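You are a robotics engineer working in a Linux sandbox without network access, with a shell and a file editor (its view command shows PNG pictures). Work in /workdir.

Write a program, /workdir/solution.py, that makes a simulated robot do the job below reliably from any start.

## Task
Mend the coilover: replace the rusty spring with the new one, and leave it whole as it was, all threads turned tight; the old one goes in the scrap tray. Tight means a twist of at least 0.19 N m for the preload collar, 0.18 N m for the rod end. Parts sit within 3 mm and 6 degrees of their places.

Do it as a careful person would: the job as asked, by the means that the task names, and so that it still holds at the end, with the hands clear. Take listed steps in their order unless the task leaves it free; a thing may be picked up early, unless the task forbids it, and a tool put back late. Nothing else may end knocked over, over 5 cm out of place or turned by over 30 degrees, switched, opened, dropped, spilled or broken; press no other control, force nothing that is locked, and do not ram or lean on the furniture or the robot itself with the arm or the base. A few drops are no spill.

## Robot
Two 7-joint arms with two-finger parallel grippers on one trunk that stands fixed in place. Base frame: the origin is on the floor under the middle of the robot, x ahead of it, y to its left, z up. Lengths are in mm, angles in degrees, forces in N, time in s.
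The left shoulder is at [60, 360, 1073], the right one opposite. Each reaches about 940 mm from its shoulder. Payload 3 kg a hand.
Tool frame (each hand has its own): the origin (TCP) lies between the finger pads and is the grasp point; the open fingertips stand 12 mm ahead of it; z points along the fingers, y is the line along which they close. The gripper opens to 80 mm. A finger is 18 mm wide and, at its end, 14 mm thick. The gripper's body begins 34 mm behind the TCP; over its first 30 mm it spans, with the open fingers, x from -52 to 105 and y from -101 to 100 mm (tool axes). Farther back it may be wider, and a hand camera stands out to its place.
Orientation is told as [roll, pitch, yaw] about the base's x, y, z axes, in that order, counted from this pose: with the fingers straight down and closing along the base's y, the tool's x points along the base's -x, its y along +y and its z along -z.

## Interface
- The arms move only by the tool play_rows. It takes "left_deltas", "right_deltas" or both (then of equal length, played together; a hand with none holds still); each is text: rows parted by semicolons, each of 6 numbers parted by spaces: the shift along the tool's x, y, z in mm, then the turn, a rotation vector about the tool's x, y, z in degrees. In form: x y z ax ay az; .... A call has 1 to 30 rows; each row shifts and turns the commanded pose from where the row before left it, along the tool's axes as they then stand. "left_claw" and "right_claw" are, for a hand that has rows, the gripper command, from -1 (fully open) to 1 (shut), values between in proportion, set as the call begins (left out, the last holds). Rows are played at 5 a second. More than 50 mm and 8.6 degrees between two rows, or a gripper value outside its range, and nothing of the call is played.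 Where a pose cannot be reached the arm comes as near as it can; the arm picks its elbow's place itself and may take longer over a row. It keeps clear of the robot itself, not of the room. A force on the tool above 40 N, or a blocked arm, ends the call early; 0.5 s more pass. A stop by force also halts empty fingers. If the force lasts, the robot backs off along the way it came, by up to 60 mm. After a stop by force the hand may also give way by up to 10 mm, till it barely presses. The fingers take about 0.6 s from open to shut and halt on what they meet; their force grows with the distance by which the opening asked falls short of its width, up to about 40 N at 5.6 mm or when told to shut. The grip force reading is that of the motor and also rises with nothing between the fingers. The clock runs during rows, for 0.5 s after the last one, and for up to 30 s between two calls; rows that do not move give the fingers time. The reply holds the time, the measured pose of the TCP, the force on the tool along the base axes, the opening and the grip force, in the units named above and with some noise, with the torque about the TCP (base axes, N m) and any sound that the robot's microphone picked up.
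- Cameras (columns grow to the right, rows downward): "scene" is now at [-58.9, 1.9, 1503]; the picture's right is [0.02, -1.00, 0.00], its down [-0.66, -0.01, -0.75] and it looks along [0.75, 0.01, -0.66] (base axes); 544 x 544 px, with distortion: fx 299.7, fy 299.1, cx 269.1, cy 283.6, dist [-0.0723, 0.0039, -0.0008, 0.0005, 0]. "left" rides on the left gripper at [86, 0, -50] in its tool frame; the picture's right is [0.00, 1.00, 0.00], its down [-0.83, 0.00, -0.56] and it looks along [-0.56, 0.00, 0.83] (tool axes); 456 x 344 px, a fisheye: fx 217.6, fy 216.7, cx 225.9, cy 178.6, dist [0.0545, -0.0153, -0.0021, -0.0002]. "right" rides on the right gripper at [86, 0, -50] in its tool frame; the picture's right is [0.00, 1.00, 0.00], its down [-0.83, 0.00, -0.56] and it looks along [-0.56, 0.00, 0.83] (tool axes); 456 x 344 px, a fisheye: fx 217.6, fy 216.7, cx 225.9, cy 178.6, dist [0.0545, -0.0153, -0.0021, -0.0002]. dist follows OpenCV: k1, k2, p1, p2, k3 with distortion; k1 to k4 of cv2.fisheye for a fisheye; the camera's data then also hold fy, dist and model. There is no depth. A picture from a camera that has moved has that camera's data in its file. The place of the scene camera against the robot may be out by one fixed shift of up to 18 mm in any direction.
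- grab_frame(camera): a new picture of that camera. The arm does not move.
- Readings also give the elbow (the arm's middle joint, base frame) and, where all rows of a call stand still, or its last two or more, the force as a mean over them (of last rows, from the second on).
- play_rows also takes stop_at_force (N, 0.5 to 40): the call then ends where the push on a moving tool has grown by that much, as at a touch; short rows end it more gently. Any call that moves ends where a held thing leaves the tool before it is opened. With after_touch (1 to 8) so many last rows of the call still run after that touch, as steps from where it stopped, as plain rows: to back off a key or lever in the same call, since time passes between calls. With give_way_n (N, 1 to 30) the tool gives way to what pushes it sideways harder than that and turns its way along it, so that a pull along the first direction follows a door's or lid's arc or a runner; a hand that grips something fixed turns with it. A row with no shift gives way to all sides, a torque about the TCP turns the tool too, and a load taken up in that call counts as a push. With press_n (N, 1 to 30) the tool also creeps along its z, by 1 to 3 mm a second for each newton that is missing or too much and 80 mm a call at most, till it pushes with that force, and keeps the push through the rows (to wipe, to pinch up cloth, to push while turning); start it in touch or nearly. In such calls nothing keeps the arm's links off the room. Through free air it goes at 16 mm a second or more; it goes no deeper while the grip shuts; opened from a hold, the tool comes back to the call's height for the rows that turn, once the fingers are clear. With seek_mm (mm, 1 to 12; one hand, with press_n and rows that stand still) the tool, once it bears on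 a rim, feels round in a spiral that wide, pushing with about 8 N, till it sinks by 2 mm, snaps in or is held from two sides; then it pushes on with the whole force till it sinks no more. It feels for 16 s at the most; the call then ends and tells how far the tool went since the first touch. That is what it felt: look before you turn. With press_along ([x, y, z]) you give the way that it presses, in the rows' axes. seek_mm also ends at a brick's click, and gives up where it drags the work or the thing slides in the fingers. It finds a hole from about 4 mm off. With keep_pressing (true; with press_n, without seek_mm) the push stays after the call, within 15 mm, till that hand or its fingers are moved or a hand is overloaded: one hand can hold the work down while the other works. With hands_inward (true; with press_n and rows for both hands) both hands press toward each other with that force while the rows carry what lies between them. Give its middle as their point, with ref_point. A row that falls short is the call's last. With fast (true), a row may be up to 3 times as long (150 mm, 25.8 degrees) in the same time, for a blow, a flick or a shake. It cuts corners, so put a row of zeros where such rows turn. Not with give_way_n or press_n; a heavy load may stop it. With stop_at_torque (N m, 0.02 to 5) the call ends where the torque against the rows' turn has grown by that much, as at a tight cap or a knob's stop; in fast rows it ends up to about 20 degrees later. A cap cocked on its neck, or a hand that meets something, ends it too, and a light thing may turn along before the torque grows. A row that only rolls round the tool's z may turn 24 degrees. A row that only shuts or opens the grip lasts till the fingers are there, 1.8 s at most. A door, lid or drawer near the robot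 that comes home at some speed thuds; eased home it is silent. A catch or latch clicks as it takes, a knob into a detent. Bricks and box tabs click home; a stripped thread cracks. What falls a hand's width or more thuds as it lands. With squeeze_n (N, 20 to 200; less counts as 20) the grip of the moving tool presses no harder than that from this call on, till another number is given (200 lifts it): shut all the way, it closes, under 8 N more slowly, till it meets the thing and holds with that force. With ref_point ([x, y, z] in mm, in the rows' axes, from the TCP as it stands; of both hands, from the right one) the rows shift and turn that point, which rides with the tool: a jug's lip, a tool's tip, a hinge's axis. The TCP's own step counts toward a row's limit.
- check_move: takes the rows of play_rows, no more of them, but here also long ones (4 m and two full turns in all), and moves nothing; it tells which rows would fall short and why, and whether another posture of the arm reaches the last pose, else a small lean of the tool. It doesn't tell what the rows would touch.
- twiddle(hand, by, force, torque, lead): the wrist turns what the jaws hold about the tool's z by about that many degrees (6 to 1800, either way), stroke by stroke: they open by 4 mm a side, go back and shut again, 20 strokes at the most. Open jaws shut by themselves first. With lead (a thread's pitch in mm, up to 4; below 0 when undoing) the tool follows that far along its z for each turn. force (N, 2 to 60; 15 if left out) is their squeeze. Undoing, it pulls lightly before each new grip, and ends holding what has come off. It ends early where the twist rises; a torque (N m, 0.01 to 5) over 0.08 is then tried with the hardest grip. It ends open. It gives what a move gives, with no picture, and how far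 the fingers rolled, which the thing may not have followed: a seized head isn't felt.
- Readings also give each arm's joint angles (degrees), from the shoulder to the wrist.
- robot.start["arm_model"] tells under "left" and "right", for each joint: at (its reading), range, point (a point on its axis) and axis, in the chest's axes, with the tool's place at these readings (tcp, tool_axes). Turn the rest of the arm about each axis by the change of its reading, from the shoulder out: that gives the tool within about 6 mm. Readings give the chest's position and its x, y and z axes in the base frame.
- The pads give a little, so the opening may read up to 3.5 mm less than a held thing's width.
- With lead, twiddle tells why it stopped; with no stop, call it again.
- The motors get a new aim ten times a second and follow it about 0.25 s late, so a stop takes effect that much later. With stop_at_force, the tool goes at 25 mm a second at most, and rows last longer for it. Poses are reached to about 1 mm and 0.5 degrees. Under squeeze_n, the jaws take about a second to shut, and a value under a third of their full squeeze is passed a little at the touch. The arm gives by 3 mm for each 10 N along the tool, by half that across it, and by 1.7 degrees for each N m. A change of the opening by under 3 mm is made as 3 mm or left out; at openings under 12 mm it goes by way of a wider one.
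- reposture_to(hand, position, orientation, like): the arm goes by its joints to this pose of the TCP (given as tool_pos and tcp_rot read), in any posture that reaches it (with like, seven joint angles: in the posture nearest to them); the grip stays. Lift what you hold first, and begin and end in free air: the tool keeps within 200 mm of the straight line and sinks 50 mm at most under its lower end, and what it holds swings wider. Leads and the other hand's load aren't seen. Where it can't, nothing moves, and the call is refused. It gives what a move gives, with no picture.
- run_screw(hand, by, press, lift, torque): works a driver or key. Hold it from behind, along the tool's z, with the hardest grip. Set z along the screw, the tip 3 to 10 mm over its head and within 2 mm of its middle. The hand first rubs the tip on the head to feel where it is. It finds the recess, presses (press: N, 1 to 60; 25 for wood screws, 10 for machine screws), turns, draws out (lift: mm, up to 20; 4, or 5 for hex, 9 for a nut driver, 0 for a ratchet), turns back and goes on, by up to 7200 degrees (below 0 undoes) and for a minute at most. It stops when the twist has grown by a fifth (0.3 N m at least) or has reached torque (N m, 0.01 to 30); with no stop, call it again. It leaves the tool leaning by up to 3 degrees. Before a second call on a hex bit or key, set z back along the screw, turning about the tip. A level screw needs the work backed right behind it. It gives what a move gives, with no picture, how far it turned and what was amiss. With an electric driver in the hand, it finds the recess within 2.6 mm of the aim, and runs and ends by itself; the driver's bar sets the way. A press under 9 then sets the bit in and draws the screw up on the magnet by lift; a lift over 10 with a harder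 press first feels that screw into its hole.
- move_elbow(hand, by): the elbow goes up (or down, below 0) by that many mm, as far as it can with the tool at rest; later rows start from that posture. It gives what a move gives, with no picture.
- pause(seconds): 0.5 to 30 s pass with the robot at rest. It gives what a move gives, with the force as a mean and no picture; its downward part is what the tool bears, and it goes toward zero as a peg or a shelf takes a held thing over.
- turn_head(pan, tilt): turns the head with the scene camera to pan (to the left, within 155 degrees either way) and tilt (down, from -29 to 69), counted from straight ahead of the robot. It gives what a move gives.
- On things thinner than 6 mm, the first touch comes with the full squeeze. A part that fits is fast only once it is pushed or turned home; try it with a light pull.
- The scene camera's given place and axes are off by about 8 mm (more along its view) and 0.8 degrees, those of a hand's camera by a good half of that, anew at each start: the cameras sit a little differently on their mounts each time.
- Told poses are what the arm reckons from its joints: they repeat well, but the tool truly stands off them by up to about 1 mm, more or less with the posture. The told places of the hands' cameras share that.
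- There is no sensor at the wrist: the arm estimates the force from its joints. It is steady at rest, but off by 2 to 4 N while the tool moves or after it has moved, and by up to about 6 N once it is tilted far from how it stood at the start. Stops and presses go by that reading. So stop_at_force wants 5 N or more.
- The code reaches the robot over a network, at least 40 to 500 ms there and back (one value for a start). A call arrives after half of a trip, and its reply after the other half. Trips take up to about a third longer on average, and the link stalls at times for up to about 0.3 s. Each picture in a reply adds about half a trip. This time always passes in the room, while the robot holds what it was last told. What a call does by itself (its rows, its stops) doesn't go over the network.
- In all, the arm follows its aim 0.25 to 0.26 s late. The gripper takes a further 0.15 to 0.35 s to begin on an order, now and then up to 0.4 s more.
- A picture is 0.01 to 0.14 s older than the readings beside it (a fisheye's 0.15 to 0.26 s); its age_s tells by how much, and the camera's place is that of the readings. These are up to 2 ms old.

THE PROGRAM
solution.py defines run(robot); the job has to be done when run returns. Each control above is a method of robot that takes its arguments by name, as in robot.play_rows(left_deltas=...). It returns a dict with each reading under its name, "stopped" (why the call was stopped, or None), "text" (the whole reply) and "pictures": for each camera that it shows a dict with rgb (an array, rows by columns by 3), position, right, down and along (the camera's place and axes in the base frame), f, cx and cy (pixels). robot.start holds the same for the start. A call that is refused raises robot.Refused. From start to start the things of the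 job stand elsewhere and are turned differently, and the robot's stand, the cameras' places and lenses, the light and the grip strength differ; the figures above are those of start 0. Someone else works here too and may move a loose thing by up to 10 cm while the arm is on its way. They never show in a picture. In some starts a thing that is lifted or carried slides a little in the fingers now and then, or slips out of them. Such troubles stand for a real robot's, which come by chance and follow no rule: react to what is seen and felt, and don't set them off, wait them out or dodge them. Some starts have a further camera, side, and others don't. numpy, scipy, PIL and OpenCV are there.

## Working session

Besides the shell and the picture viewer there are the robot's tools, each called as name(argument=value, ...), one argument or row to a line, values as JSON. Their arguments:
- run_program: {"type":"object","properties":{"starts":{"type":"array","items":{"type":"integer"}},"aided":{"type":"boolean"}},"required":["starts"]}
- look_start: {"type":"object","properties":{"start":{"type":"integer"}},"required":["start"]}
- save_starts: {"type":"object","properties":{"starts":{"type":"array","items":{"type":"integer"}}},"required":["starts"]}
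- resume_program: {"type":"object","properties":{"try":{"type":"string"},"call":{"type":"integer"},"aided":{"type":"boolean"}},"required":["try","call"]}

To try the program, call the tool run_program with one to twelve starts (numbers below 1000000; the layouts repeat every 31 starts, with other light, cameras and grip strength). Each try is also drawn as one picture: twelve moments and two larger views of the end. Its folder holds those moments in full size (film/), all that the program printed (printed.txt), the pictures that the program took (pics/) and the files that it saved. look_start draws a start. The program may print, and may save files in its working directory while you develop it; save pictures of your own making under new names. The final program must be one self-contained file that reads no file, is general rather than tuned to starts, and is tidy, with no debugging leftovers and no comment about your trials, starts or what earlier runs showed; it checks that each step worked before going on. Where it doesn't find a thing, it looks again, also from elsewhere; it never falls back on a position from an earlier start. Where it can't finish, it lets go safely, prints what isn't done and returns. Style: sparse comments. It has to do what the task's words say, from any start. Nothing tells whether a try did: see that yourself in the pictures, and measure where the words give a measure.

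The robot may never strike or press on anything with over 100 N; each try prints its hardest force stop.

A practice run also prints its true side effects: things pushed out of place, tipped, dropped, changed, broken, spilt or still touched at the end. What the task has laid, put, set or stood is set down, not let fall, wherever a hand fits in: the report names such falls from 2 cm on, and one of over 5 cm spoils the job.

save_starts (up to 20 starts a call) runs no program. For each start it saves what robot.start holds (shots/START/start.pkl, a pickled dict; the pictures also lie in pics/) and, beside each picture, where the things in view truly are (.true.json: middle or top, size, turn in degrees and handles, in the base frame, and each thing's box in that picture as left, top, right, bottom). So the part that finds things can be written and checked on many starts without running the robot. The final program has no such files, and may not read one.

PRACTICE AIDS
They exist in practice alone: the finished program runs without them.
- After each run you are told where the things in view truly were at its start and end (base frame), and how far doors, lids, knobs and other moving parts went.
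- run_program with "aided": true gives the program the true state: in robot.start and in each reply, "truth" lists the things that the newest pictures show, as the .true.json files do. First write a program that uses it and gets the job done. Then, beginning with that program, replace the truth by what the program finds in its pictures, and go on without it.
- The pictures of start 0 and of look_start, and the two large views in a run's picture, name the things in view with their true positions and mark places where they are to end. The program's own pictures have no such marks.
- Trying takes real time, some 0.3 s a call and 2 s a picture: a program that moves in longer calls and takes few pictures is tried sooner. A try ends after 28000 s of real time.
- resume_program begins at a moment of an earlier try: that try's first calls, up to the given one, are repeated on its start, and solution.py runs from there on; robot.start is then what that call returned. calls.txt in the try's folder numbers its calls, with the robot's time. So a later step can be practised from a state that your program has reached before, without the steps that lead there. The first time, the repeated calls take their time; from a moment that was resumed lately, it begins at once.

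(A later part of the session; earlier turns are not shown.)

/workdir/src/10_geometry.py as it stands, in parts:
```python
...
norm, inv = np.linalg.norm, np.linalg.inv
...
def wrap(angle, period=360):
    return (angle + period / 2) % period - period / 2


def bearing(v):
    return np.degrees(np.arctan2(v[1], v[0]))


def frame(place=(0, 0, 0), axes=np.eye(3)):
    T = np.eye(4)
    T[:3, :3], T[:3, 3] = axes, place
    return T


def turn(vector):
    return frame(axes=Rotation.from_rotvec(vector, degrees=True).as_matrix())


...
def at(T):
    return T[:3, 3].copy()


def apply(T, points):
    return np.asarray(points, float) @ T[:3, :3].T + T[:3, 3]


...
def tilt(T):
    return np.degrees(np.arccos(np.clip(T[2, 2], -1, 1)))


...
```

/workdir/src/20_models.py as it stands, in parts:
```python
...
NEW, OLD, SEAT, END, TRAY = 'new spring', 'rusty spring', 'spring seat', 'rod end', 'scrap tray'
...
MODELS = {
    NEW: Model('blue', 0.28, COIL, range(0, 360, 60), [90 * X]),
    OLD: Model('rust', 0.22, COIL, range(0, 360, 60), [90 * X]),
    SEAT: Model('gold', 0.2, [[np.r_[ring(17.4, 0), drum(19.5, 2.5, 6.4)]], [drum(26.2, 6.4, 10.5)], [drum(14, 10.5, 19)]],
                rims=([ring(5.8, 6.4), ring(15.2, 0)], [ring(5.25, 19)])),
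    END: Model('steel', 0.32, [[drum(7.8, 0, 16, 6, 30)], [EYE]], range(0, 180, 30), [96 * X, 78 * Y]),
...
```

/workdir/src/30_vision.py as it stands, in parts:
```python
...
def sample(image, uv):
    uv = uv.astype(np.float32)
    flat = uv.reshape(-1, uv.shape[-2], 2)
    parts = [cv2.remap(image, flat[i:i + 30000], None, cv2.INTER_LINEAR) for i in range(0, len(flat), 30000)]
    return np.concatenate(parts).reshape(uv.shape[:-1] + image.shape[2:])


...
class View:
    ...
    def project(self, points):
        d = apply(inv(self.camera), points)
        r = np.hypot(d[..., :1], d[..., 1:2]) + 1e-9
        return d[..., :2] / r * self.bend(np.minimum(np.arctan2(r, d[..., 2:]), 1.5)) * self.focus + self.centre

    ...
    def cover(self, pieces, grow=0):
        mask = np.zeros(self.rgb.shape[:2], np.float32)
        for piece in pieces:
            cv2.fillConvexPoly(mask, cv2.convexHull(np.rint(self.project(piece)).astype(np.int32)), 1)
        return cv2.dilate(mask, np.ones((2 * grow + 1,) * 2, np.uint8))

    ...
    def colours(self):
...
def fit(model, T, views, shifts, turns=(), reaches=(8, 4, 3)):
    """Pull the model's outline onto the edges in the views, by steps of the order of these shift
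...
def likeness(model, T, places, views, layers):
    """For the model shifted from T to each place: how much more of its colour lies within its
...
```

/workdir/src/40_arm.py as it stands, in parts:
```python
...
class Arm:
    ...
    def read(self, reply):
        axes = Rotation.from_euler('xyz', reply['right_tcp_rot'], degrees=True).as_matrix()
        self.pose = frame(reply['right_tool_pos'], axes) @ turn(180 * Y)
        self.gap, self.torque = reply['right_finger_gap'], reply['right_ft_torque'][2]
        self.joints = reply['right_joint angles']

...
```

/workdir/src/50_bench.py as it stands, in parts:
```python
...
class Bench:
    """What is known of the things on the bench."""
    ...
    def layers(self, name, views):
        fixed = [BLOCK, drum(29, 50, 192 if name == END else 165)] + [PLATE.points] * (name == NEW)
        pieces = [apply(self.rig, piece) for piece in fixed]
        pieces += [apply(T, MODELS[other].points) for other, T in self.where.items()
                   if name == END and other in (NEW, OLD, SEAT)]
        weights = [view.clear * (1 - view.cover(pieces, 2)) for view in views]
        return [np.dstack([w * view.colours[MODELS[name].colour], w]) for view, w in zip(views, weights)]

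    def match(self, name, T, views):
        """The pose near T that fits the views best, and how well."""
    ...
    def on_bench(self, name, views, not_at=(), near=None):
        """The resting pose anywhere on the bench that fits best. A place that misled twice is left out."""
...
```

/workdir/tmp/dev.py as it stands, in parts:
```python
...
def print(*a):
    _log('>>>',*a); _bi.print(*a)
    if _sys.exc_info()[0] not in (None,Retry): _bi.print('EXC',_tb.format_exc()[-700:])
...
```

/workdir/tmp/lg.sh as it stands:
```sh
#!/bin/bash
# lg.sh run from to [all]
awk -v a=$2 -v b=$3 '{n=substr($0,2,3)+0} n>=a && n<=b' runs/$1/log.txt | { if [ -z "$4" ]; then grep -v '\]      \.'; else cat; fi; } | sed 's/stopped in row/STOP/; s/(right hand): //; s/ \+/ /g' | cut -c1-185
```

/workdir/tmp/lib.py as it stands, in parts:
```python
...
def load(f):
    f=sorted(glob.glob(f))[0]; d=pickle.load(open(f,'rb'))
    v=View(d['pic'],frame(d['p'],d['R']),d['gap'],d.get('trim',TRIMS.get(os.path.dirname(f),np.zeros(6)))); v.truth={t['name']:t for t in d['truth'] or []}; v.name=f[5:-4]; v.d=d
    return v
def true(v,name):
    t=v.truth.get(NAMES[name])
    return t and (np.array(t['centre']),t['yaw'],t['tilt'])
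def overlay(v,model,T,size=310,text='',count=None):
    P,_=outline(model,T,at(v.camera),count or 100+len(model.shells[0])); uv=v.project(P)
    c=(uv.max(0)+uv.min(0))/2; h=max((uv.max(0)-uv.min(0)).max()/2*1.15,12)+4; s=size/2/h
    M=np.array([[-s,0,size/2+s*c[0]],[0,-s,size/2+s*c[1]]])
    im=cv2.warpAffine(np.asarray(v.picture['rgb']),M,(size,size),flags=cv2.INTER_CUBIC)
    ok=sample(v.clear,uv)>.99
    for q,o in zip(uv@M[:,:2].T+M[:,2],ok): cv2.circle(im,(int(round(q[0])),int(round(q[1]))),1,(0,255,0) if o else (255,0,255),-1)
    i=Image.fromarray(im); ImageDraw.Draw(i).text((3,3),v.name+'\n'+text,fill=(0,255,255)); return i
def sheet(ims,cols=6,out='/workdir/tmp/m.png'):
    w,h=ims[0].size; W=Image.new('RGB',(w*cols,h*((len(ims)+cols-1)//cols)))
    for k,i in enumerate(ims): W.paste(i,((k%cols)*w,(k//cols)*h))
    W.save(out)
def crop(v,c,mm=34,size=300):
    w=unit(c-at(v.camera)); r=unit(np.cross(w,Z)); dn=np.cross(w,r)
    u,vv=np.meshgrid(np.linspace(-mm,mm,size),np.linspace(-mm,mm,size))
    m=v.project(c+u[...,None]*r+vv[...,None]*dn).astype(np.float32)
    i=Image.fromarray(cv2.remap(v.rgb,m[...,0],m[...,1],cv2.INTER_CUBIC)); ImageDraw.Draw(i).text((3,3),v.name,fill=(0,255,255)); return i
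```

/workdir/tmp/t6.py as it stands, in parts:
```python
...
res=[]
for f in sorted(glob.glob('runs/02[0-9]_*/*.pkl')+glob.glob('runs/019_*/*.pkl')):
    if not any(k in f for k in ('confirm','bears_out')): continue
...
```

View /workdir/runs/034_start1/film.png

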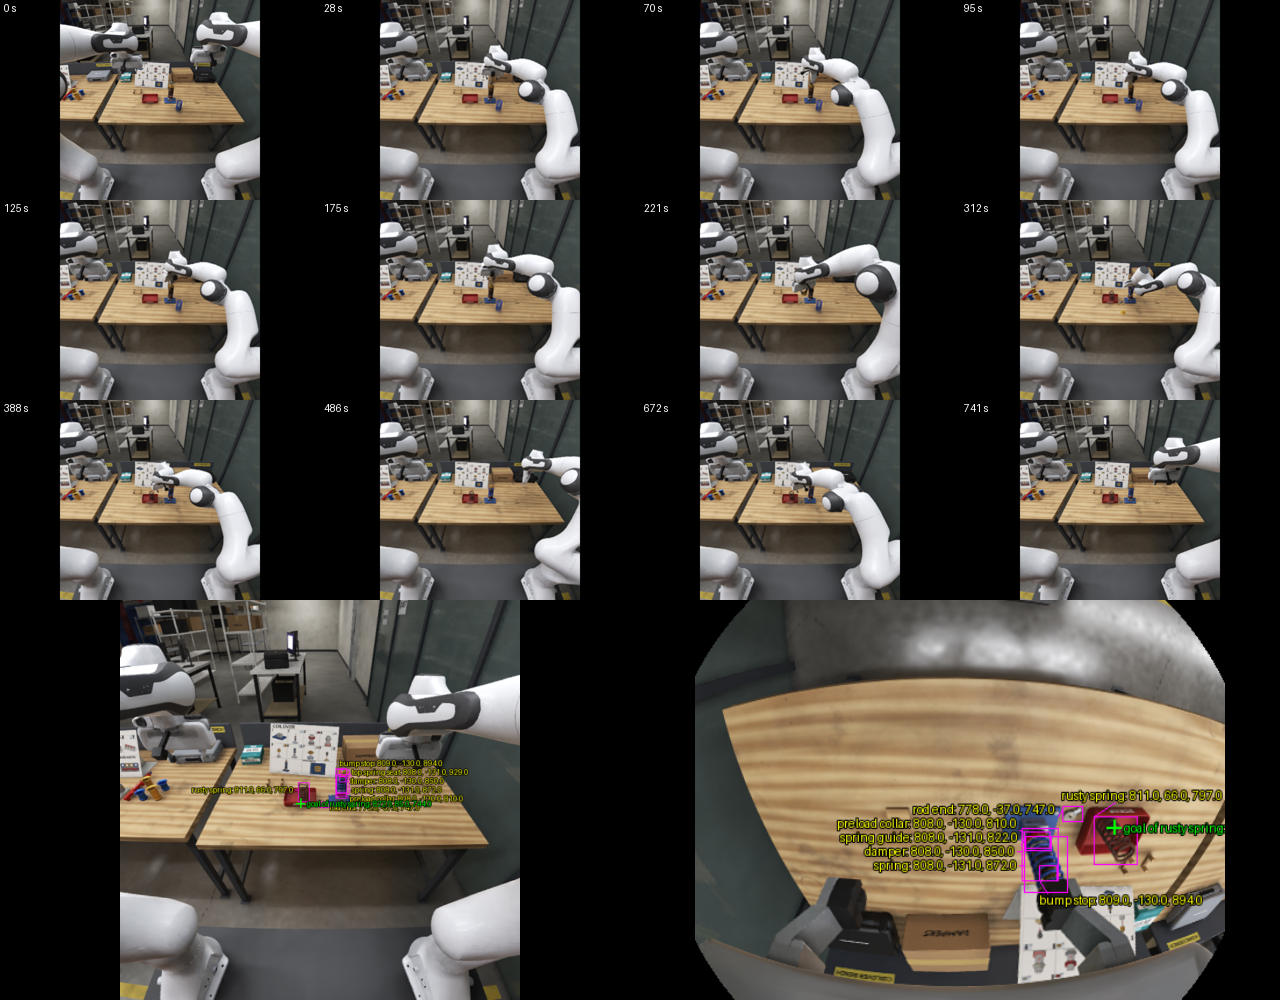

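```bash
cd /workdir; ls runs/034_start1/state*; n=$(grep -n "STEP refit_end" runs/034_start1/log.txt | head -1 | cut -d'[' -f2 | cut -c1-3); bash tmp/lg.sh 034_start1 $((n)) $((n+40)) all | grep -v "look " | sed 's/stops so far.*at [0-9]* N//' | cut -c1-150
```

```text
runs/034_start1/state_000.pk
runs/034_start1/state_001.pk
runs/034_start1/state_026.pk
runs/034_start1/state_103.pk
runs/034_start1/state_127.pk
runs/034_start1/state_158.pk
runs/034_start1/state_180.pk
runs/034_start1/state_201.pk
runs/034_start1/state_380.pk
runs/034_start1/state_382.pk
[201 356] on_axis spring seat q 0.39 [ 809.1 -130.4 930. ] yaw 5 tilt 0 ERR [ 0.1 -0.4 1. ] (yaw -86 tilt 0)
[201 356] =====STEP refit_end
[201 356] free_spot [630. -50. 739.9]
[203 360] . [782.8, -45.1, 981.3] [0.4, 0.0, -58.3] F [-0.9, 0.4, 0.2] Tz -0.08 gap 43.9 q [ 13 57 23 46 -19 79 88] 
[204 362] . [784.3, -43.9, 793.2] [-0.2, -0.2, -58.3] F [-0.5, -0.4, 0.9] Tz -0.01 gap 43.9 q [ 14 71 21 48 -22 64 89] 
[204 362] close_on rod end grasp [ 0. 7. 30.3] lean 0 twist -125
[205 362] match rod end q 0.22 [778.8 -40.8 746.9] yaw 33 tilt 96 ERR [ 0.8 -3.8 -0.1] (yaw -138 tilt 96)
[205 362] on_bench rod end q 0.25 [777.2 -33.5 751. ] yaw 131 tilt 78 ERR [-0.8 3.5 4. ] (yaw -138 tilt 96)
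[206 365] . [784.2, -48.8, 793.2] [0.1, 0.3, -56.8] F [-0.1, 0.8, -0.7] Tz -0.07 gap 43.9 q [ 12 70 22 50 -22 63 88] 
[207 368] . [784.4, -48.7, 762.7] [-0.3, -0.2, -56.8] F [-0.6, 0.1, 1.1] Tz -0.08 gap 44.3 q [ 14 75 20 46 -22 62 87]  STOP 11 the force on the tool 
[208 369] . [784.5, -48.8, 762.7] [-0.2, -0.1, -56.8] F [-0.5, 0.2, 0.8] Tz -0.1 gap 43.9 q [ 14 75 20 46 -22 62 87] 
[208 369] >>> Held up: the fingers did not get their grip on the rod end.
[209 370] . [784.5, -48.7, 762.7] [-0.2, -0.1, -56.8] F [-0.5, 0.1, 0.8] Tz -0.1 gap 43.9 q [ 14 75 20 46 -22 62 87] 
[210 372] . [784.3, -48.5, 792.3] [-0.2, -0.1, -56.8] F [0.4, 0.2, -0.1] Tz -0.17 gap 43.9 q [ 13 71 21 49 -22 63 87] 
[212 376] . [704.4, -52.5, 1000.6] [0.0, -8.0, 25.4] F [-0.2, 0.2, -0.7] Tz 0.0 gap 79.9 q [ -7 36 41 90 -28 56 16] 
[215 380] . [773.6, -92.1, 999.4] [-0.3, -7.8, 95.7] F [-0.6, -0.5, 0.3] Tz -0.01 gap 79.9 q [-10 54 50 64 -33 74 -62] 
[216 380] on_bench rod end q 0.38 [779. -37.3 746.6] yaw 47 tilt 96 ERR [ 1. -0.3 -0.4] (yaw -138 tilt 96)
[218 387] . [781.9, -39.5, 904.8] [-3.2, -0.2, 25.0] F [9.9, -0.3, 31.0] Tz 0.91 gap 79.9 q [ 9 63 32 50 -32 73 10] 
[219 388] . [783.2, -39.9, 903.2] [-4.2, -0.2, 25.1] F [-0.4, 0.9, 0.1] Tz -0.12 gap 79.9 q [ 10 63 31 50 -33 74 10]  STOP 2 the force on the tool pa
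[219 388] >>> Held up: the arm was stopped on its way.
[220 389] . [782.7, -38.0, 904.8] [-3.3, -0.5, 25.1] F [0.0, 1.3, 0.4] Tz -0.05 gap 79.9 q [ 10 62 31 51 -32 73 10] 
[221 391] . [782.7, -38.3, 934.3] [-3.1, -0.6, 25.1] F [0.5, 0.4, -1.0] Tz 0.03 gap 79.9 q [ 10 61 31 50 -31 76 10] 
[221 391] free_spot [630. -50. 739.9]
[221 391] >>> Held up: no grip on the rod end is within reach.
[222 392] . [782.7, -38.3, 934.2] [-3.1, -0.6, 25.1] F [0.6, 0.4, -1.0] Tz 0.06 gap 79.9 q [ 10 61 31 50 -31 76 10] 
[223 394] . [782.5, -38.3, 963.9] [-3.1, -0.6, 25.1] F [-0.1, 0.3, -1.3] Tz 0.02 gap 79.9 q [ 11 60 31 47 -30 79 9] 
[225 396] . [700.8, -52.6, 1000.0] [-0.2, -8.0, 25.7] F [-1.1, -0.1, 0.9] Tz 0.0 gap 79.9 q [ -7 35 41 91 -27 56 15] 
[228 400] . [770.7, -91.8, 999.8] [0.3, -7.8, 95.4] F [-0.5, 0.1, 0.1] Tz -0.05 gap 79.9 q [ -9 53 48 65 -30 74 -63] 
[229 400] on_bench rod end q 0.23 [773.9 -19.8 746.9] yaw 141 tilt 96 ERR [-4.1 17.2 -0.1] (yaw -138 tilt 96)
[231 408] . [591.7, -208.8, 999.1] [0.2, -8.2, 16.0] F [0.8, 0.8, 1.0] Tz 0.0 gap 79.9 q [-35 4 51 130 -4 40 3] 
[232 408] on_bench rod end q 0.26 [775.6 -10.8 746.9] yaw 11 tilt 96 ERR [-2.4 26.2 -0.1] (yaw -138 tilt 96)
[234 415] . [654.1, -259.3, 1000.8] [0.0, -8.1, 85.9] F [-0.5, 0.4, 0.5] Tz -0.05 gap 79.9 q [-45 22 57 113 -13 53 -69] 
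[235 415] on_bench rod end q 0.26 [773.4 -65.8 761. ] yaw -35 tilt 0 ERR [ -4.6 -28.8 14. ] (yaw -138 tilt 96)
[237 422] . [739.3, -350.9, 1000.1] [-0.2, -7.9, 0.6] F [0.1, 0.7, 0.3] Tz -0.04 gap 79.9 q [-28 26 33 100 -18 51 11] 
[238 422] on_bench rod end q 0.35 [772.8 -66.1 761. ] yaw 145 tilt 0 ERR [ -5.2 -29.1 14. ] (yaw -138 tilt 96)
[240 428] . [782.5, -99.3, 921.3] [-2.0, 0.3, 18.7] F [-1.7, -4.1, 1.4] Tz -0.15 gap 79.9 q [ 2 55 30 62 -28 70 13]  STOP 9 the force on the tool pas
[240 428] >>> Held up: the arm was stopped on its way.
[241 430] . [781.2, -100.6, 921.2] [-1.8, 0.3, 19.0] F [-1.4, -5.5, 0.9] Tz -0.18 gap 79.9 q [ 2 55 31 63 -28 70 13] 
```

```bash
cd /workdir; cat > tmp/t5.py <<'E'
exec(open('/workdir/tmp/lib.py').read())
import re
tags=[m.group(2) for m in re.finditer(r'\[ *(\d+) +\d+\] +look (\S+)',open('runs/034_start1/log.txt').read()) if int(m.group(1)) in (94,97) or int(m.group(1))>202]
ims=[]
for t in tags:
    v=load('runs/034_start1/%s.pkl'%t)
    if len(ims)<8 or 'locate' not in t: 
        i=crop(v,np.array([778,-37,747.]),45,230); ims.append(i)
sheet(ims[:18],6)
E
python3 tmp/t5.py; bash tmp/lg.sh 034_start1 241 380 | grep -v "look " | grep -v on_bench | cut -c1-150
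```

```text
[242 431] free_spot [630. -50. 739.9]
[245 437] close_on rod end grasp [ 1.6 -0. 33.5] lean 32 twist -100
[251 448] >>> Held up: the fingers did not get their grip on the rod end.
[290 533] match rod end q 0.11 [ 508.7 -603.9 761.3] yaw -91 tilt 0 ERR [-269.3 -566.9 14.3] (yaw -138 tilt 96)
[322 634] match rod end q 0.05 [503.3 -86.3 751.4] yaw 77 tilt 78 ERR [-274.7 -49.3 4.4] (yaw -138 tilt 96)
[322 634] >>> Held up: the rod end is nowhere to be seen.
[333 653] >>> Held up: the arm was stopped on its way.
[335 656] free_spot [630. -50. 739.9]
[335 656] >>> Held up: no grip on the rod end is within reach.
[345 672] >>> Held up: the arm was stopped on its way.
[347 675] free_spot [630. -50. 739.9]
[350 681] close_on rod end grasp [ 0. 7. 30.3] lean 0 twist -112
[351 681] match rod end q 0.31 [779.3 -37.1 746.8] yaw 41 tilt 96 ERR [ 1.3 -0.1 -0.2] (yaw -138 tilt 96)
[354 687] >>> Held up: the fingers did not get their grip on the rod end.
[369 713] match rod end q 0.08 [ 508.2 -369.4 760.9] yaw 87 tilt 0 ERR [-269.8 -332.4 13.9] (yaw -138 tilt 96)
[369 713] free_spot [630. -50. 739.9]
[372 720] close_on rod end grasp [ 0. 7. 30.3] lean 0 twist 23
[373 720] match rod end q 0.11 [ 776.9 -416.2 747.1] yaw 144 tilt 96 ERR [ -1.1 -379.2 0.1] (yaw -138 tilt 96)
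[378 730] match rod end q 0.06 [ 498.5 -115.7 747.1] yaw 139 tilt 96 ERR [-279.5 -78.7 0.1] (yaw -138 tilt 96)
[378 730] >>> Held up: the rod end has moved.
[380 734] free_spot [630. -50. 739.9]
[380 734] >>> Held up: no grip on the rod end is within reach.
[380 734] =====STEP clear_hand
```

View /workdir/tmp/m.png

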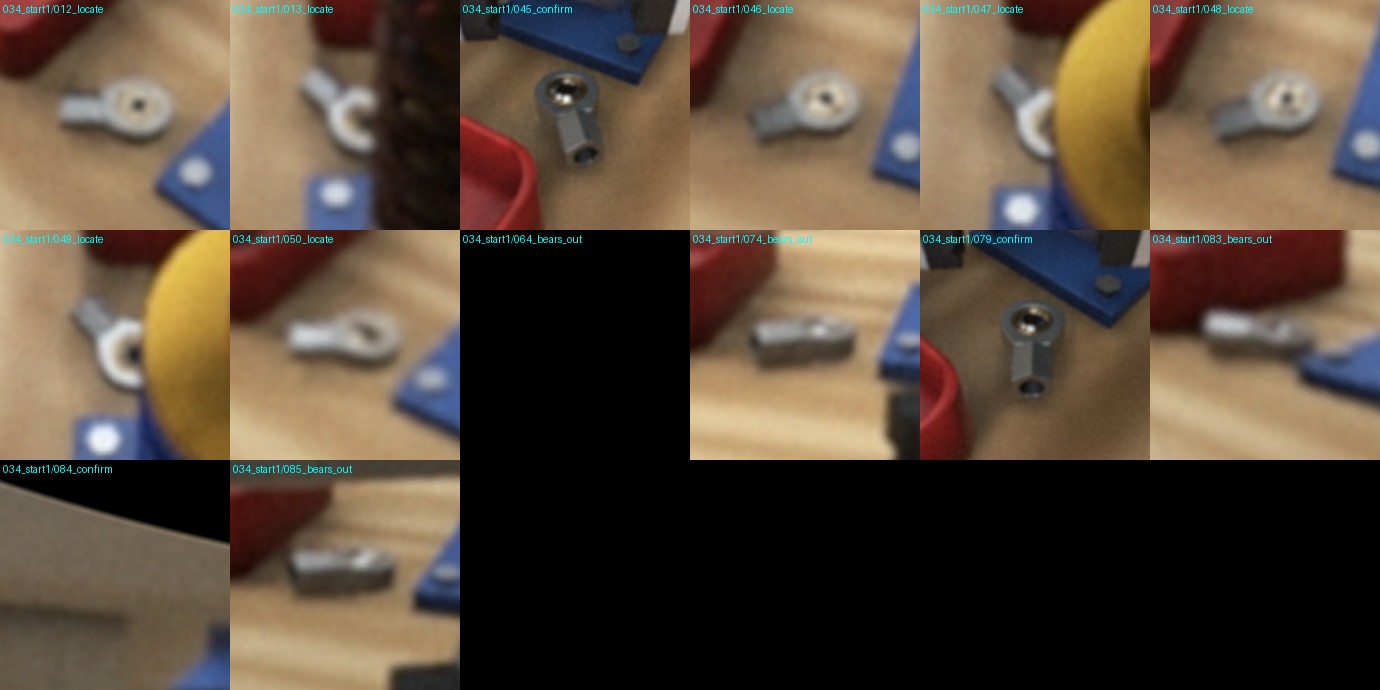

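```bash
cd /workdir; (bash tmp/lg.sh 034_start1 245 251 all; bash tmp/lg.sh 034_start1 349 354 all) | grep -v "look " | sed 's/stops so far.*at [0-9]* N//' | cut -c1-130; cat > tmp/t5.py <<'E'
exec(open('/workdir/tmp/lib.py').read())
d,bb,trim=pickle.load(open('runs/034_start1/state_201.pk','rb')); b=Bench(bb['rig']); b.__dict__.update(bb)
print(at(b.rig),bearing(b.rig[:,0]))
ims=[]; M=MODELS[END]
for t in ('045','079','046','012'):
    v=load('runs/034_start1/%s*.pkl'%t)
    T=frame([778,-37,739.9])@turn(42*Z)@M.rests[1]
    T,q=b.match(END,T,[v]); print(t,apply(T,M.middle),bearing(T[:,0]),q)
    ims.append(overlay(v,M,T,300,'%.2f'%q))
    v.picture=dict(v.picture,rgb=np.uint8(255*np.dstack([v.colours['steel']]*3))); ims.append(overlay(v,M,T,300))
sheet(ims,4)
E
python3 tmp/t5.py
```

```text
[245 437] . [770.9, -65.0, 813.0] [0.0, -31.9, -34.3] F [-0.1, 0.1, 0.3] Tz 0.05 gap 43.9 q [ 22 54 6 79 -52 42 97] 
[245 437] close_on rod end grasp [ 1.6 -0. 33.5] lean 32 twist -100
[246 439] . [770.8, -65.0, 813.0] [0.0, -31.9, -34.8] F [0.3, -0.2, -0.1] Tz 0.03 gap 43.9 q [ 22 54 6 78 -52 42 97] 
[247 442] . [771.7, -65.4, 776.3] [0.0, -31.8, -34.3] F [-0.7, 0.8, 1.6] Tz 0.12 gap 43.9 q [ 21 59 6 76 -54 41 99] 
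[248 443] . [771.6, -65.3, 775.0] [0.3, -32.2, -35.0] F [-0.1, 1.4, 0.7] Tz 0.02 gap 43.9 q [ 22 59 6 76 -54 41 100] 
[249 445] . [771.8, -65.4, 773.9] [-0.5, -32.1, -34.0] F [0.7, 0.9, -0.4] Tz 0.01 gap 43.9 q [ 22 59 6 75 -54 41 99] 
[250 447] . [771.8, -65.4, 774.0] [-0.5, -32.1, -34.1] F [0.7, 0.8, -0.4] Tz 0.03 gap 0.0 q [ 22 59 6 75 -54 41 99] 
[251 448] . [771.8, -65.4, 774.0] [-0.5, -32.1, -34.1] F [0.7, 0.9, -0.3] Tz 0.01 gap 44.3 q [ 22 59 6 75 -54 41 99] 
[251 448] >>> Held up: the fingers did not get their grip on the rod end.
[349 678] . [785.5, -43.3, 956.9] [0.0, -0.2, -45.9] F [-0.4, -0.5, -0.3] Tz -0.15 gap 43.9 q [28 58 -8 46 7 76 67] 
[350 681] . [785.4, -43.6, 793.1] [0.2, 0.3, -45.8] F [-0.2, 0.7, 1.1] Tz -0.04 gap 43.9 q [27 70 -7 48 8 62 67] 
[350 681] close_on rod end grasp [ 0. 7. 30.3] lean 0 twist -112
[351 681] match rod end q 0.31 [779.3 -37.1 746.8] yaw 41 tilt 96 ERR [ 1.3 -0.1 -0.2] (yaw -138 tilt 96)
[351 681] on_bench rod end q 0.25 [777.4 -32.6 751. ] yaw 143 tilt 78 ERR [-0.6 4.4 4. ] (yaw -138 tilt 96)
[352 683] . [785.5, -44.0, 793.2] [-0.1, 0.0, -48.8] F [0.4, 0.4, 0.7] Tz -0.1 gap 43.9 q [27 70 -8 48 8 63 70] 
[353 686] . [785.8, -44.0, 762.5] [-0.2, 0.0, -48.9] F [0.2, 0.0, 1.1] Tz -0.21 gap 44.3 q [27 75 -8 44 8 62 70]  STOP 11 the forc
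[354 687] . [785.9, -44.1, 762.5] [-0.1, 0.0, -48.8] F [0.4, 0.0, 0.7] Tz -0.19 gap 43.9 q [27 75 -8 44 8 62 70] 
[354 687] >>> Held up: the fingers did not get their grip on the rod end.
[ 808.88 -129.75  739.9 ] 0.09905243239466917
045 [779.35 -37.21 747.11] 42.71199431965381 0.36860448496972154
079 [779.14 -36.9  747.11] 41.547942925612865 0.3123189931587996
046 [778.74 -36.93 747.11] 46.14966192774694 0.49734559906777753
012 [778.61 -37.44 747.11] 48.12565681848342 0.493496334115758
```

View /workdir/tmp/m.png

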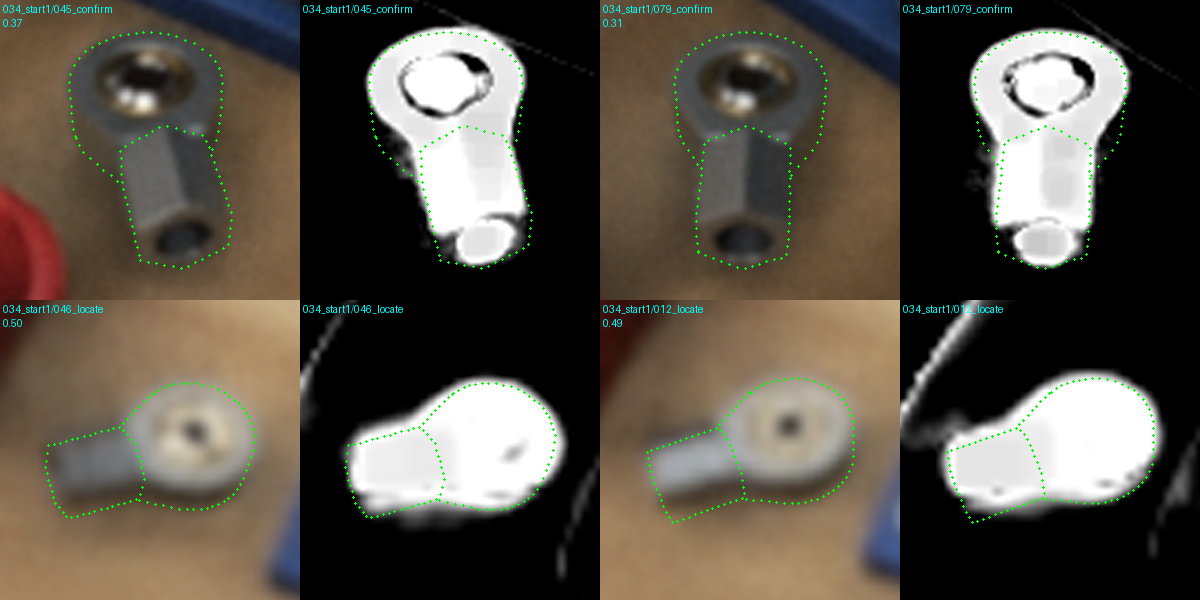

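```bash
cd /workdir
nproc; cat > tmp/t7.py <<'E'
exec(open('/workdir/tmp/lib.py').read())
import re, multiprocessing as mp
cv2.setNumThreads(1)
M=MODELS[END]
def cases():
    out=[]
    for run in sorted(glob.glob('runs/02[78]_*')+glob.glob('runs/019_*')+glob.glob('runs/03[4-9]_*')):
        sts=sorted(glob.glob(run+'/state_*.pk'))
        if len(sts)<3: continue
        prev=None;n=0; last=None
        for m in re.finditer(r'\[ *(\d+) +\d+\] +look (\S+)',open(run+'/log.txt').read()):
            c,tag=int(m.group(1)),m.group(2); f=run+'/'+tag+'.pkl'
            if not any(k in tag for k in('locate','bears','confirm')): prev=None; continue
            t={x['name']:x for x in pickle.load(open(f,'rb'))['truth'] or []}.get('rod end') or last; last=t
            st=[s for s in sts if int(s[-6:-3])<c][-1]
            if t and t['centre'][2]<790 and (t['tilt']>45):
                if 'locate' in tag:
                    if prev and n<10: out.append((st,[prev,f],t)); n+=1
                else: out.append((st,[f],t))
            prev=f if 'locate' in tag else None
    return out
def iou(T,views,layers):
    a=b=0
    for v,l in zip(views,layers):
        ins=v.cover([apply(T,p) for s in M.shells for p in s]); out=cv2.dilate(ins,np.ones((9,9),np.uint8))
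        a+=(ins*l[...,0]).sum(); b+=(ins*l[...,1]+(out-ins)*l[...,0]).sum()
    return a/(b+30)
def work(c):
    st,fs,t=c
    d,bb,trim=pickle.load(open(st,'rb')); b=Bench(bb['rig']); b.__dict__.update(bb); b.where.pop(END,None)
    views=[load(f) for f in fs]; layers=b.layers(END,views); cands=[]
    om=b.match
    def match(n,T,v):
        T,q=om(n,T,v); p=apply(T,M.middle)
        cands.append((q,float(likeness(M,T,np.zeros((1,3)),views,layers)[0]),iou(T,views,layers),norm(p-t['centre']),abs(tilt(T)-t['tilt']),abs(wrap(bearing(T[:,0])-t['yaw'],180)),p,T)); return T,q
    b.match=match; b.on_bench(END,views)
    vis=[round(float(sample(l[...,1],v.project(np.array([t['centre']],float)))[0]),1) for v,l in zip(views,layers)]
    return fs,t,[round(norm(at(v.camera)-t['centre'])) for v in views],vis,cands
if __name__=='__main__':
    cs=cases(); print(len(cs))
    R=mp.Pool(4).map(work,cs); pickle.dump(R,open('tmp/endbench.pk','wb'))
    for fs,t,d,vis,c in R:
        ok=[x for x in c if x[3]<4 and x[4]<8 and x[5]<15]; near=[x for x in c if x[3]<25 and not(x[3]<4 and x[4]<8 and x[5]<15)]; far=[x for x in c if x[3]>=25]
        s=lambda L:'  -           ' if not L else '%.2f %.2f %.2f'%tuple(max(x[k] for x in L) for k in range(3))
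        if max(vis)>0 and min(d)<450 or far: print(fs[-1][5:-4].replace('start','')[:16].ljust(16),t['tilt'],d,vis,'| ok',s(ok),'| near',s(near),'| far',s(far))
E
OMP_NUM_THREADS=1 timeout 560 python3 tmp/t7.py
```

```text
2
115
028_12/013_locat 96 [307, 346] [1.0, 1.0] | ok 0.52 0.76 0.78 | near 0.38 0.72 0.66 | far 0.28 0.58 0.56
028_12/015_bears 96 [152] [1.0] | ok   -            | near 0.32 0.57 0.65 | far 0.19 0.55 0.73
028_12/016_confi 96 [333] [0.0] | ok   -            | near   -            | far 0.30 0.25 0.32
028_12/017_confi 96 [301] [0.0] | ok   -            | near   -            | far 0.29 0.21 0.28
028_12/022_confi 96 [225] [0.0] | ok   -            | near   -            | far 0.30 0.24 0.24
028_12/023_confi 96 [197] [0.0] | ok   -            | near   -            | far 0.32 0.30 0.49
028_12/032_confi 96 [246] [0.0] | ok   -            | near   -            | far 0.24 0.33 0.36
028_12/033_confi 96 [187] [0.0] | ok   -            | near   -            | far 0.31 0.24 0.29
028_12/034_confi 96 [166] [0.0] | ok   -            | near   -            | far 0.38 0.31 0.32
028_12/038_confi 96 [258] [0.0] | ok   -            | near   -            | far 0.32 0.22 0.25
028_12/039_confi 96 [282] [0.0] | ok   -            | near   -            | far 0.30 0.27 0.30
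028_12/040_confi 96 [270] [0.0] | ok   -            | near   -            | far 0.39 0.32 0.41
028_12/043_locat 96 [358, 471] [1.0, 1.0] | ok 0.45 0.81 0.78 | near 0.36 0.76 0.70 | far 0.30 0.46 0.51
028_12/044_bears 96 [262] [0.0] | ok   -            | near   -            | far 0.24 0.36 0.50
028_12/045_confi 96 [287] [0.0] | ok   -            | near   -            | far 0.20 0.34 0.49
028_12/046_confi 96 [275] [0.0] | ok   -            | near   -            | far 0.23 0.28 0.47
028_12/049_confi 96 [348] [0.0] | ok   -            | near   -            | far 0.26 0.50 0.57
028_12/051_confi 96 [360] [1.0] | ok 0.46 0.72 0.78 | near 0.41 0.68 0.71 | far 0.30 0.47 0.54
028_12/052_confi 96 [329] [1.0] | ok 0.42 0.73 0.78 | near 0.40 0.71 0.75 | far 0.29 0.48 0.61
028_12/055_confi 96 [359] [1.0] | ok 0.43 0.72 0.79 | near 0.40 0.70 0.70 | far 0.31 0.45 0.49
028_12/056_confi 96 [128] [1.0] | ok 0.40 0.53 0.78 | near 0.28 0.52 0.70 | far 0.26 0.59 0.75
028_12/057_confi 96 [103] [1.0] | ok 0.16 0.35 0.45 | near 0.28 0.40 0.48 | far 0.17 0.44 0.85
028_7/016_locate 78 [349, 335] [1.0, 1.0] | ok 0.60 0.71 0.66 | near 0.34 0.72 0.67 | far 0.17 0.61 0.64
028_7/018_bears_ 78 [152] [1.0] | ok 0.49 0.54 0.65 | near 0.25 0.50 0.64 | far 0.26 0.25 0.25
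028_7/019_confir 78 [339] [1.0] | ok 0.63 0.64 0.70 | near 0.47 0.62 0.68 | far 0.32 0.13 0.19
028_7/020_confir 78 [310] [1.0] | ok 0.64 0.65 0.73 | near 0.44 0.65 0.71 | far 0.37 0.18 0.24
028_7/025_confir 78 [185] [0.0] | ok   -            | near   -            | far 0.19 0.26 0.33
028_7/026_confir 78 [156] [0.0] | ok   -            | near   -            | far 0.21 0.29 0.40
028_7/034_confir 78 [428] [0.0] | ok   -            | near   -            | far 0.44 0.27 0.33
028_7/035_confir 78 [157] [0.0] | ok   -            | near   -            | far 0.12 0.22 0.25
028_7/036_confir 78 [134] [0.0] | ok   -            | near   -            | far 0.16 0.19 0.26
028_7/040_confir 78 [256] [0.0] | ok   -            | near   -            | far 0.26 0.15 0.33
028_7/041_confir 78 [318] [0.0] | ok   -            | near   -            | far 0.23 0.46 0.72
028_7/042_confir 78 [309] [0.0] | ok   -            | near   -            | far 0.26 0.24 0.33
028_7/045_confir 78 [324] [1.0] | ok 0.61 0.64 0.71 | near 0.51 0.61 0.68 | far 0.34 0.11 0.15
028_7/048_locate 96 [359, 362] [1.0, 1.0] | ok 0.55 0.79 0.79 | near 0.40 0.75 0.64 | far 0.19 0.66 0.64
028_7/049_bears_ 96 [152] [1.0] | ok 0.53 0.47 0.68 | near 0.32 0.46 0.60 | far 0.21 0.25 0.27
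028_7/050_confir 96 [128] [1.0] | ok   -            | near 0.32 0.47 0.67 | far 0.24 0.37 0.64
028_7/051_confir 96 [104] [1.0] | ok 0.36 0.34 0.61 | near 0.33 0.46 0.70 | far   -           
028_7/054_locate 96 [343, 352] [1.0, 1.0] | ok 0.59 0.79 0.80 | near 0.40 0.76 0.65 | far 0.38 0.55 0.56
028_7/055_bears_ 96 [151] [1.0] | ok 0.49 0.43 0.67 | near 0.29 0.52 0.58 | far 0.23 0.22 0.27
028_7/056_confir 96 [128] [1.0] | ok 0.19 0.54 0.65 | near 0.29 0.52 0.65 | far 0.25 0.34 0.61
028_7/057_confir 96 [103] [1.0] | ok 0.36 0.32 0.60 | near 0.34 0.50 0.69 | far   -           
028_8/062_locate 78 [341, 336] [1.0, 1.0] | ok 0.53 0.77 0.72 | near 0.31 0.73 0.69 | far 0.21 0.59 0.54
028_8/063_bears_ 78 [148] [1.0] | ok 0.44 0.66 0.80 | near 0.30 0.61 0.73 | far 0.22 0.42 0.60
028_8/064_confir 78 [125] [1.0] | ok 0.37 0.64 0.79 | near 0.28 0.55 0.73 | far 0.31 0.08 0.09
028_8/065_confir 78 [96] [1.0] | ok 0.26 0.54 0.73 | near 0.19 0.53 0.65 | far 0.11 0.45 0.56
028_9/013_locate 78 [299, 358] [1.0, 1.0] | ok 0.57 0.78 0.70 | near 0.35 0.79 0.74 | far 0.27 0.51 0.52
028_9/015_bears_ 78 [140] [1.0] | ok 0.41 0.64 0.72 | near 0.28 0.55 0.70 | far   -           
028_9/016_confir 78 [288] [1.0] | ok 0.60 0.52 0.68 | near 0.51 0.64 0.71 | far 0.30 0.13 0.20
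028_9/017_confir 78 [253] [0.0] | ok   -            | near 0.44 0.56 0.71 | far 0.35 0.16 0.16
028_9/021_locate 78 [386, 481] [1.0, 1.0] | ok 0.54 0.77 0.74 | near 0.48 0.79 0.74 | far 0.37 0.42 0.53
028_9/023_bears_ 78 [233] [0.0] | ok 0.49 0.51 0.65 | near 0.50 0.51 0.65 | far 0.24 0.16 0.27
028_9/024_confir 78 [173] [0.0] | ok   -            | near   -            | far 0.37 0.26 0.27
028_9/025_confir 78 [137] [0.0] | ok   -            | near   -            | far 0.38 0.33 0.31
028_9/031_locate 78 [301, 376] [1.0, 1.0] | ok 0.56 0.76 0.69 | near 0.35 0.79 0.74 | far 0.18 0.53 0.53
028_9/032_confir 78 [176] [0.0] | ok   -            | near   -            | far 0.36 0.24 0.28
028_9/033_confir 78 [138] [0.0] | ok   -            | near   -            | far 0.37 0.34 0.32
028_9/042_confir 78 [199] [0.0] | ok   -            | near   -            | far 0.22 0.24 0.28
028_9/043_confir 78 [229] [1.0] | ok 0.57 0.68 0.78 | near 0.37 0.68 0.74 | far 0.31 0.30 0.31
028_9/044_confir 78 [215] [1.0] | ok 0.51 0.60 0.73 | near 0.40 0.66 0.70 | far 0.39 0.35 0.36
028_9/048_confir 78 [213] [0.0] | ok   -            | near   -            | far 0.27 0.15 0.11
028_9/049_confir 78 [231] [0.0] | ok   -            | near 0.48 0.54 0.65 | far 0.20 0.33 0.33
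028_9/050_confir 78 [219] [0.0] | ok   -            | near   -            | far 0.31 0.41 0.42
028_9/051_bears_ 78 [234] [1.0] | ok 0.44 0.49 0.60 | near 0.45 0.57 0.58 | far 0.23 0.16 0.26
028_9/052_confir 78 [217] [0.0] | ok   -            | near   -            | far 0.24 0.28 0.33
028_9/053_confir 78 [203] [0.0] | ok   -            | near   -            | far 0.27 0.41 0.38
028_9/054_bears_ 78 [233] [1.0] | ok 0.44 0.44 0.56 | near 0.44 0.53 0.59 | far 0.22 0.22 0.25
028_9/055_confir 78 [219] [0.0] | ok   -            | near   -            | far 0.24 0.32 0.41
028_9/056_confir 78 [206] [0.0] | ok   -            | near   -            | far 0.28 0.37 0.38
028_9/057_bears_ 78 [233] [0.0] | ok   -            | near 0.46 0.51 0.62 | far 0.21 0.18 0.27
028_9/058_confir 78 [217] [0.0] | ok   -            | near   -            | far 0.30 0.30 0.42
028_9/059_confir 78 [203] [0.0] | ok   -            | near   -            | far 0.28 0.40 0.38
028_9/062_confir 78 [291] [1.0] | ok 0.56 0.64 0.68 | near 0.36 0.66 0.75 | far 0.32 0.10 0.14
028_9/063_confir 78 [115] [1.0] | ok 0.44 0.61 0.76 | near 0.27 0.50 0.74 | far 0.34 0.33 0.29
028_9/064_confir 78 [90] [1.0] | ok 0.42 0.49 0.73 | near 0.34 0.50 0.78 | far 0.80 0.47 0.48
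028_9/065_bears_ 78 [370] [0.0] | ok   -            | near   -            | far 0.41 0.32 0.42
028_9/067_locate 78 [455, 589] [0.0, 1.0] | ok 0.54 0.70 0.67 | near 0.66 0.72 0.62 | far 0.38 0.35 0.49
028_9/068_bears_ 78 [137] [1.0] | ok 0.43 0.63 0.73 | near 0.29 0.58 0.70 | far   -           
028_9/069_confir 78 [115] [1.0] | ok 0.49 0.64 0.75 | near 0.28 0.54 0.74 | far 0.36 0.29 0.30
028_9/070_confir 78 [90] [1.0] | ok 0.21 0.43 0.68 | near 0.28 0.54 0.71 | far 0.76 0.43 0.65
028_9/071_bears_ 78 [368] [0.0] | ok   -            | near   -            | far 0.37 0.27 0.40
028_9/073_locate 78 [449, 585] [0.0, 1.0] | ok 0.53 0.72 0.65 | near 0.59 0.70 0.61 | far 0.37 0.43 0.49
028_9/074_bears_ 78 [136] [1.0] | ok 0.42 0.63 0.73 | near 0.27 0.53 0.70 | far   -           
028_9/075_confir 78 [116] [1.0] | ok 0.47 0.61 0.77 | near 0.27 0.46 0.73 | far 0.32 0.34 0.30
028_9/076_confir 78 [90] [1.0] | ok 0.42 0.50 0.73 | near 0.35 0.48 0.77 | far 0.45 0.42 0.63
034_1/013_locate 96 [360, 386] [1.0, 0.6] | ok 0.44 0.65 0.71 | near 0.39 0.71 0.69 | far 0.14 0.47 0.49
034_1/015_confir 96 [313] [1.0] | ok 0.42 0.66 0.70 | near 0.33 0.62 0.61 | far 0.27 0.10 0.15
034_1/016_confir 96 [279] [1.0] | ok 0.48 0.65 0.73 | near 0.34 0.66 0.64 | far 0.24 0.10 0.12
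034_1/023_confir 96 [179] [0.0] | ok   -            | near   -            | far 0.27 0.24 0.49
034_1/024_confir 96 [146] [0.0] | ok   -            | near   -            | far 0.24 0.25 0.49
034_1/033_confir 96 [177] [1.0] | ok 0.34 0.42 0.46 | near 0.34 0.47 0.61 | far 0.24 0.52 0.50
034_1/034_confir 96 [307] [1.0] | ok 0.50 0.67 0.72 | near 0.34 0.65 0.68 | far 0.31 0.29 0.42
034_1/035_confir 96 [296] [1.0] | ok   -            | near 0.40 0.64 0.74 | far 0.41 0.45 0.56
034_1/039_confir 96 [248] [1.0] | ok 0.47 0.66 0.74 | near 0.33 0.62 0.69 | far 0.23 0.18 0.40
034_1/040_confir 96 [260] [1.0] | ok   -            | near 0.50 0.50 0.73 | far 0.14 0.48 0.75
034_1/041_confir 96 [246] [1.0] | ok 0.48 0.48 0.65 | near 0.45 0.53 0.65 | far 0.11 0.36 0.61
034_1/044_confir 96 [314] [1.0] | ok 0.45 0.68 0.74 | near 0.33 0.66 0.63 | far 0.33 0.09 0.10
034_1/045_confir 96 [131] [1.0] | ok   -            | near 0.26 0.56 0.72 | far 0.16 0.08 0.14
034_1/047_locate 96 [343, 333] [1.0, 0.0] | ok 0.38 0.69 0.75 | near 0.33 0.70 0.68 | far 0.16 0.48 0.49
034_1/048_locate 96 [333, 344] [0.0, 1.0] | ok 0.37 0.71 0.77 | near 0.32 0.70 0.68 | far 0.16 0.48 0.49
034_1/049_locate 96 [344, 334] [1.0, 0.0] | ok 0.37 0.71 0.77 | near 0.33 0.69 0.68 | far 0.18 0.46 0.48
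034_1/050_locate 96 [334, 453] [0.0, 1.0] | ok 0.42 0.60 0.64 | near 0.43 0.61 0.64 | far 0.36 0.59 0.50
034_1/051_locate 96 [453, 457] [1.0, 1.0] | ok 0.48 0.65 0.66 | near 0.45 0.69 0.65 | far 0.25 0.59 0.58
034_1/052_locate 96 [457, 452] [1.0, 1.0] | ok 0.45 0.72 0.68 | near 0.45 0.75 0.67 | far 0.22 0.54 0.65
034_1/053_locate 96 [452, 349] [1.0, 1.0] | ok 0.44 0.75 0.74 | near 0.37 0.74 0.69 | far 0.15 0.47 0.58
034_1/054_locate 96 [349, 356] [1.0, 0.0] | ok 0.35 0.68 0.72 | near 0.36 0.69 0.69 | far 0.18 0.47 0.53
034_1/055_locate 96 [356, 453] [0.0, 1.0] | ok 0.41 0.65 0.63 | near 0.41 0.64 0.63 | far 0.35 0.64 0.56
034_1/064_bears_ 96 [644] [0.0] | ok   -            | near   -            | far 0.31 0.32 0.66
034_1/074_bears_ 96 [370] [1.0] | ok   -            | near 0.42 0.70 0.73 | far 0.19 0.45 0.73
034_1/079_confir 96 [131] [1.0] | ok   -            | near 0.25 0.63 0.72 | far 0.22 0.09 0.15
034_1/083_bears_ 96 [500] [1.0] | ok   -            | near 0.23 0.46 0.43 | far 0.38 0.41 0.67
034_1/084_confir 96 [463] [0.0] | ok   -            | near   -            | far 0.40 0.45 0.51
034_1/085_bears_ 96 [379] [1.0] | ok   -            | near 0.42 0.73 0.73 | far 0.24 0.40 0.72
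```

```bash
cd /workdir; cat > tmp/t8.py <<'E'
exec(open('/workdir/tmp/lib.py').read())
R=pickle.load(open('tmp/endbench.pk','rb')); M=MODELS[END]; ims=[]; S=[]
b=Bench(frame())
for fs,t,d,vis,c in R:
    if len(fs)==1 and d[0]<160 and vis[0]>0:
        v=load(fs[0]); rest=M.rests[1 if t['tilt']>90 else 2]
        T,q=max((b.match(END,frame([*t['centre'][:2],739.8])@turn((t['yaw']+a)*Z)@rest,[v]) for a in (0,180)),key=lambda r:r[1])
        S.append((fs[0],T)); ims.append(overlay(v,M,T,300,'%.2f'%q,50))
for f in sorted(glob.glob('runs/028_*/008_confirm.pkl')+glob.glob('runs/034_*/00[4-7]_add_view.pkl')):
    v=load(f); t=true(v,END)
    if t: T,q=fit(M,frame(t[0]-M.middle)@turn(t[1]*Z),[v],[X,Y,.2*Z],[3*Z]); S.append((f,T))
pickle.dump(S,open('tmp/endset.pk','wb')); print(len(ims),len(S))
sheet([ims[i] for i in (0,1,3,4,5,10,11,13)],4)
E
python3 tmp/t8.py
```

```text
24 48
```

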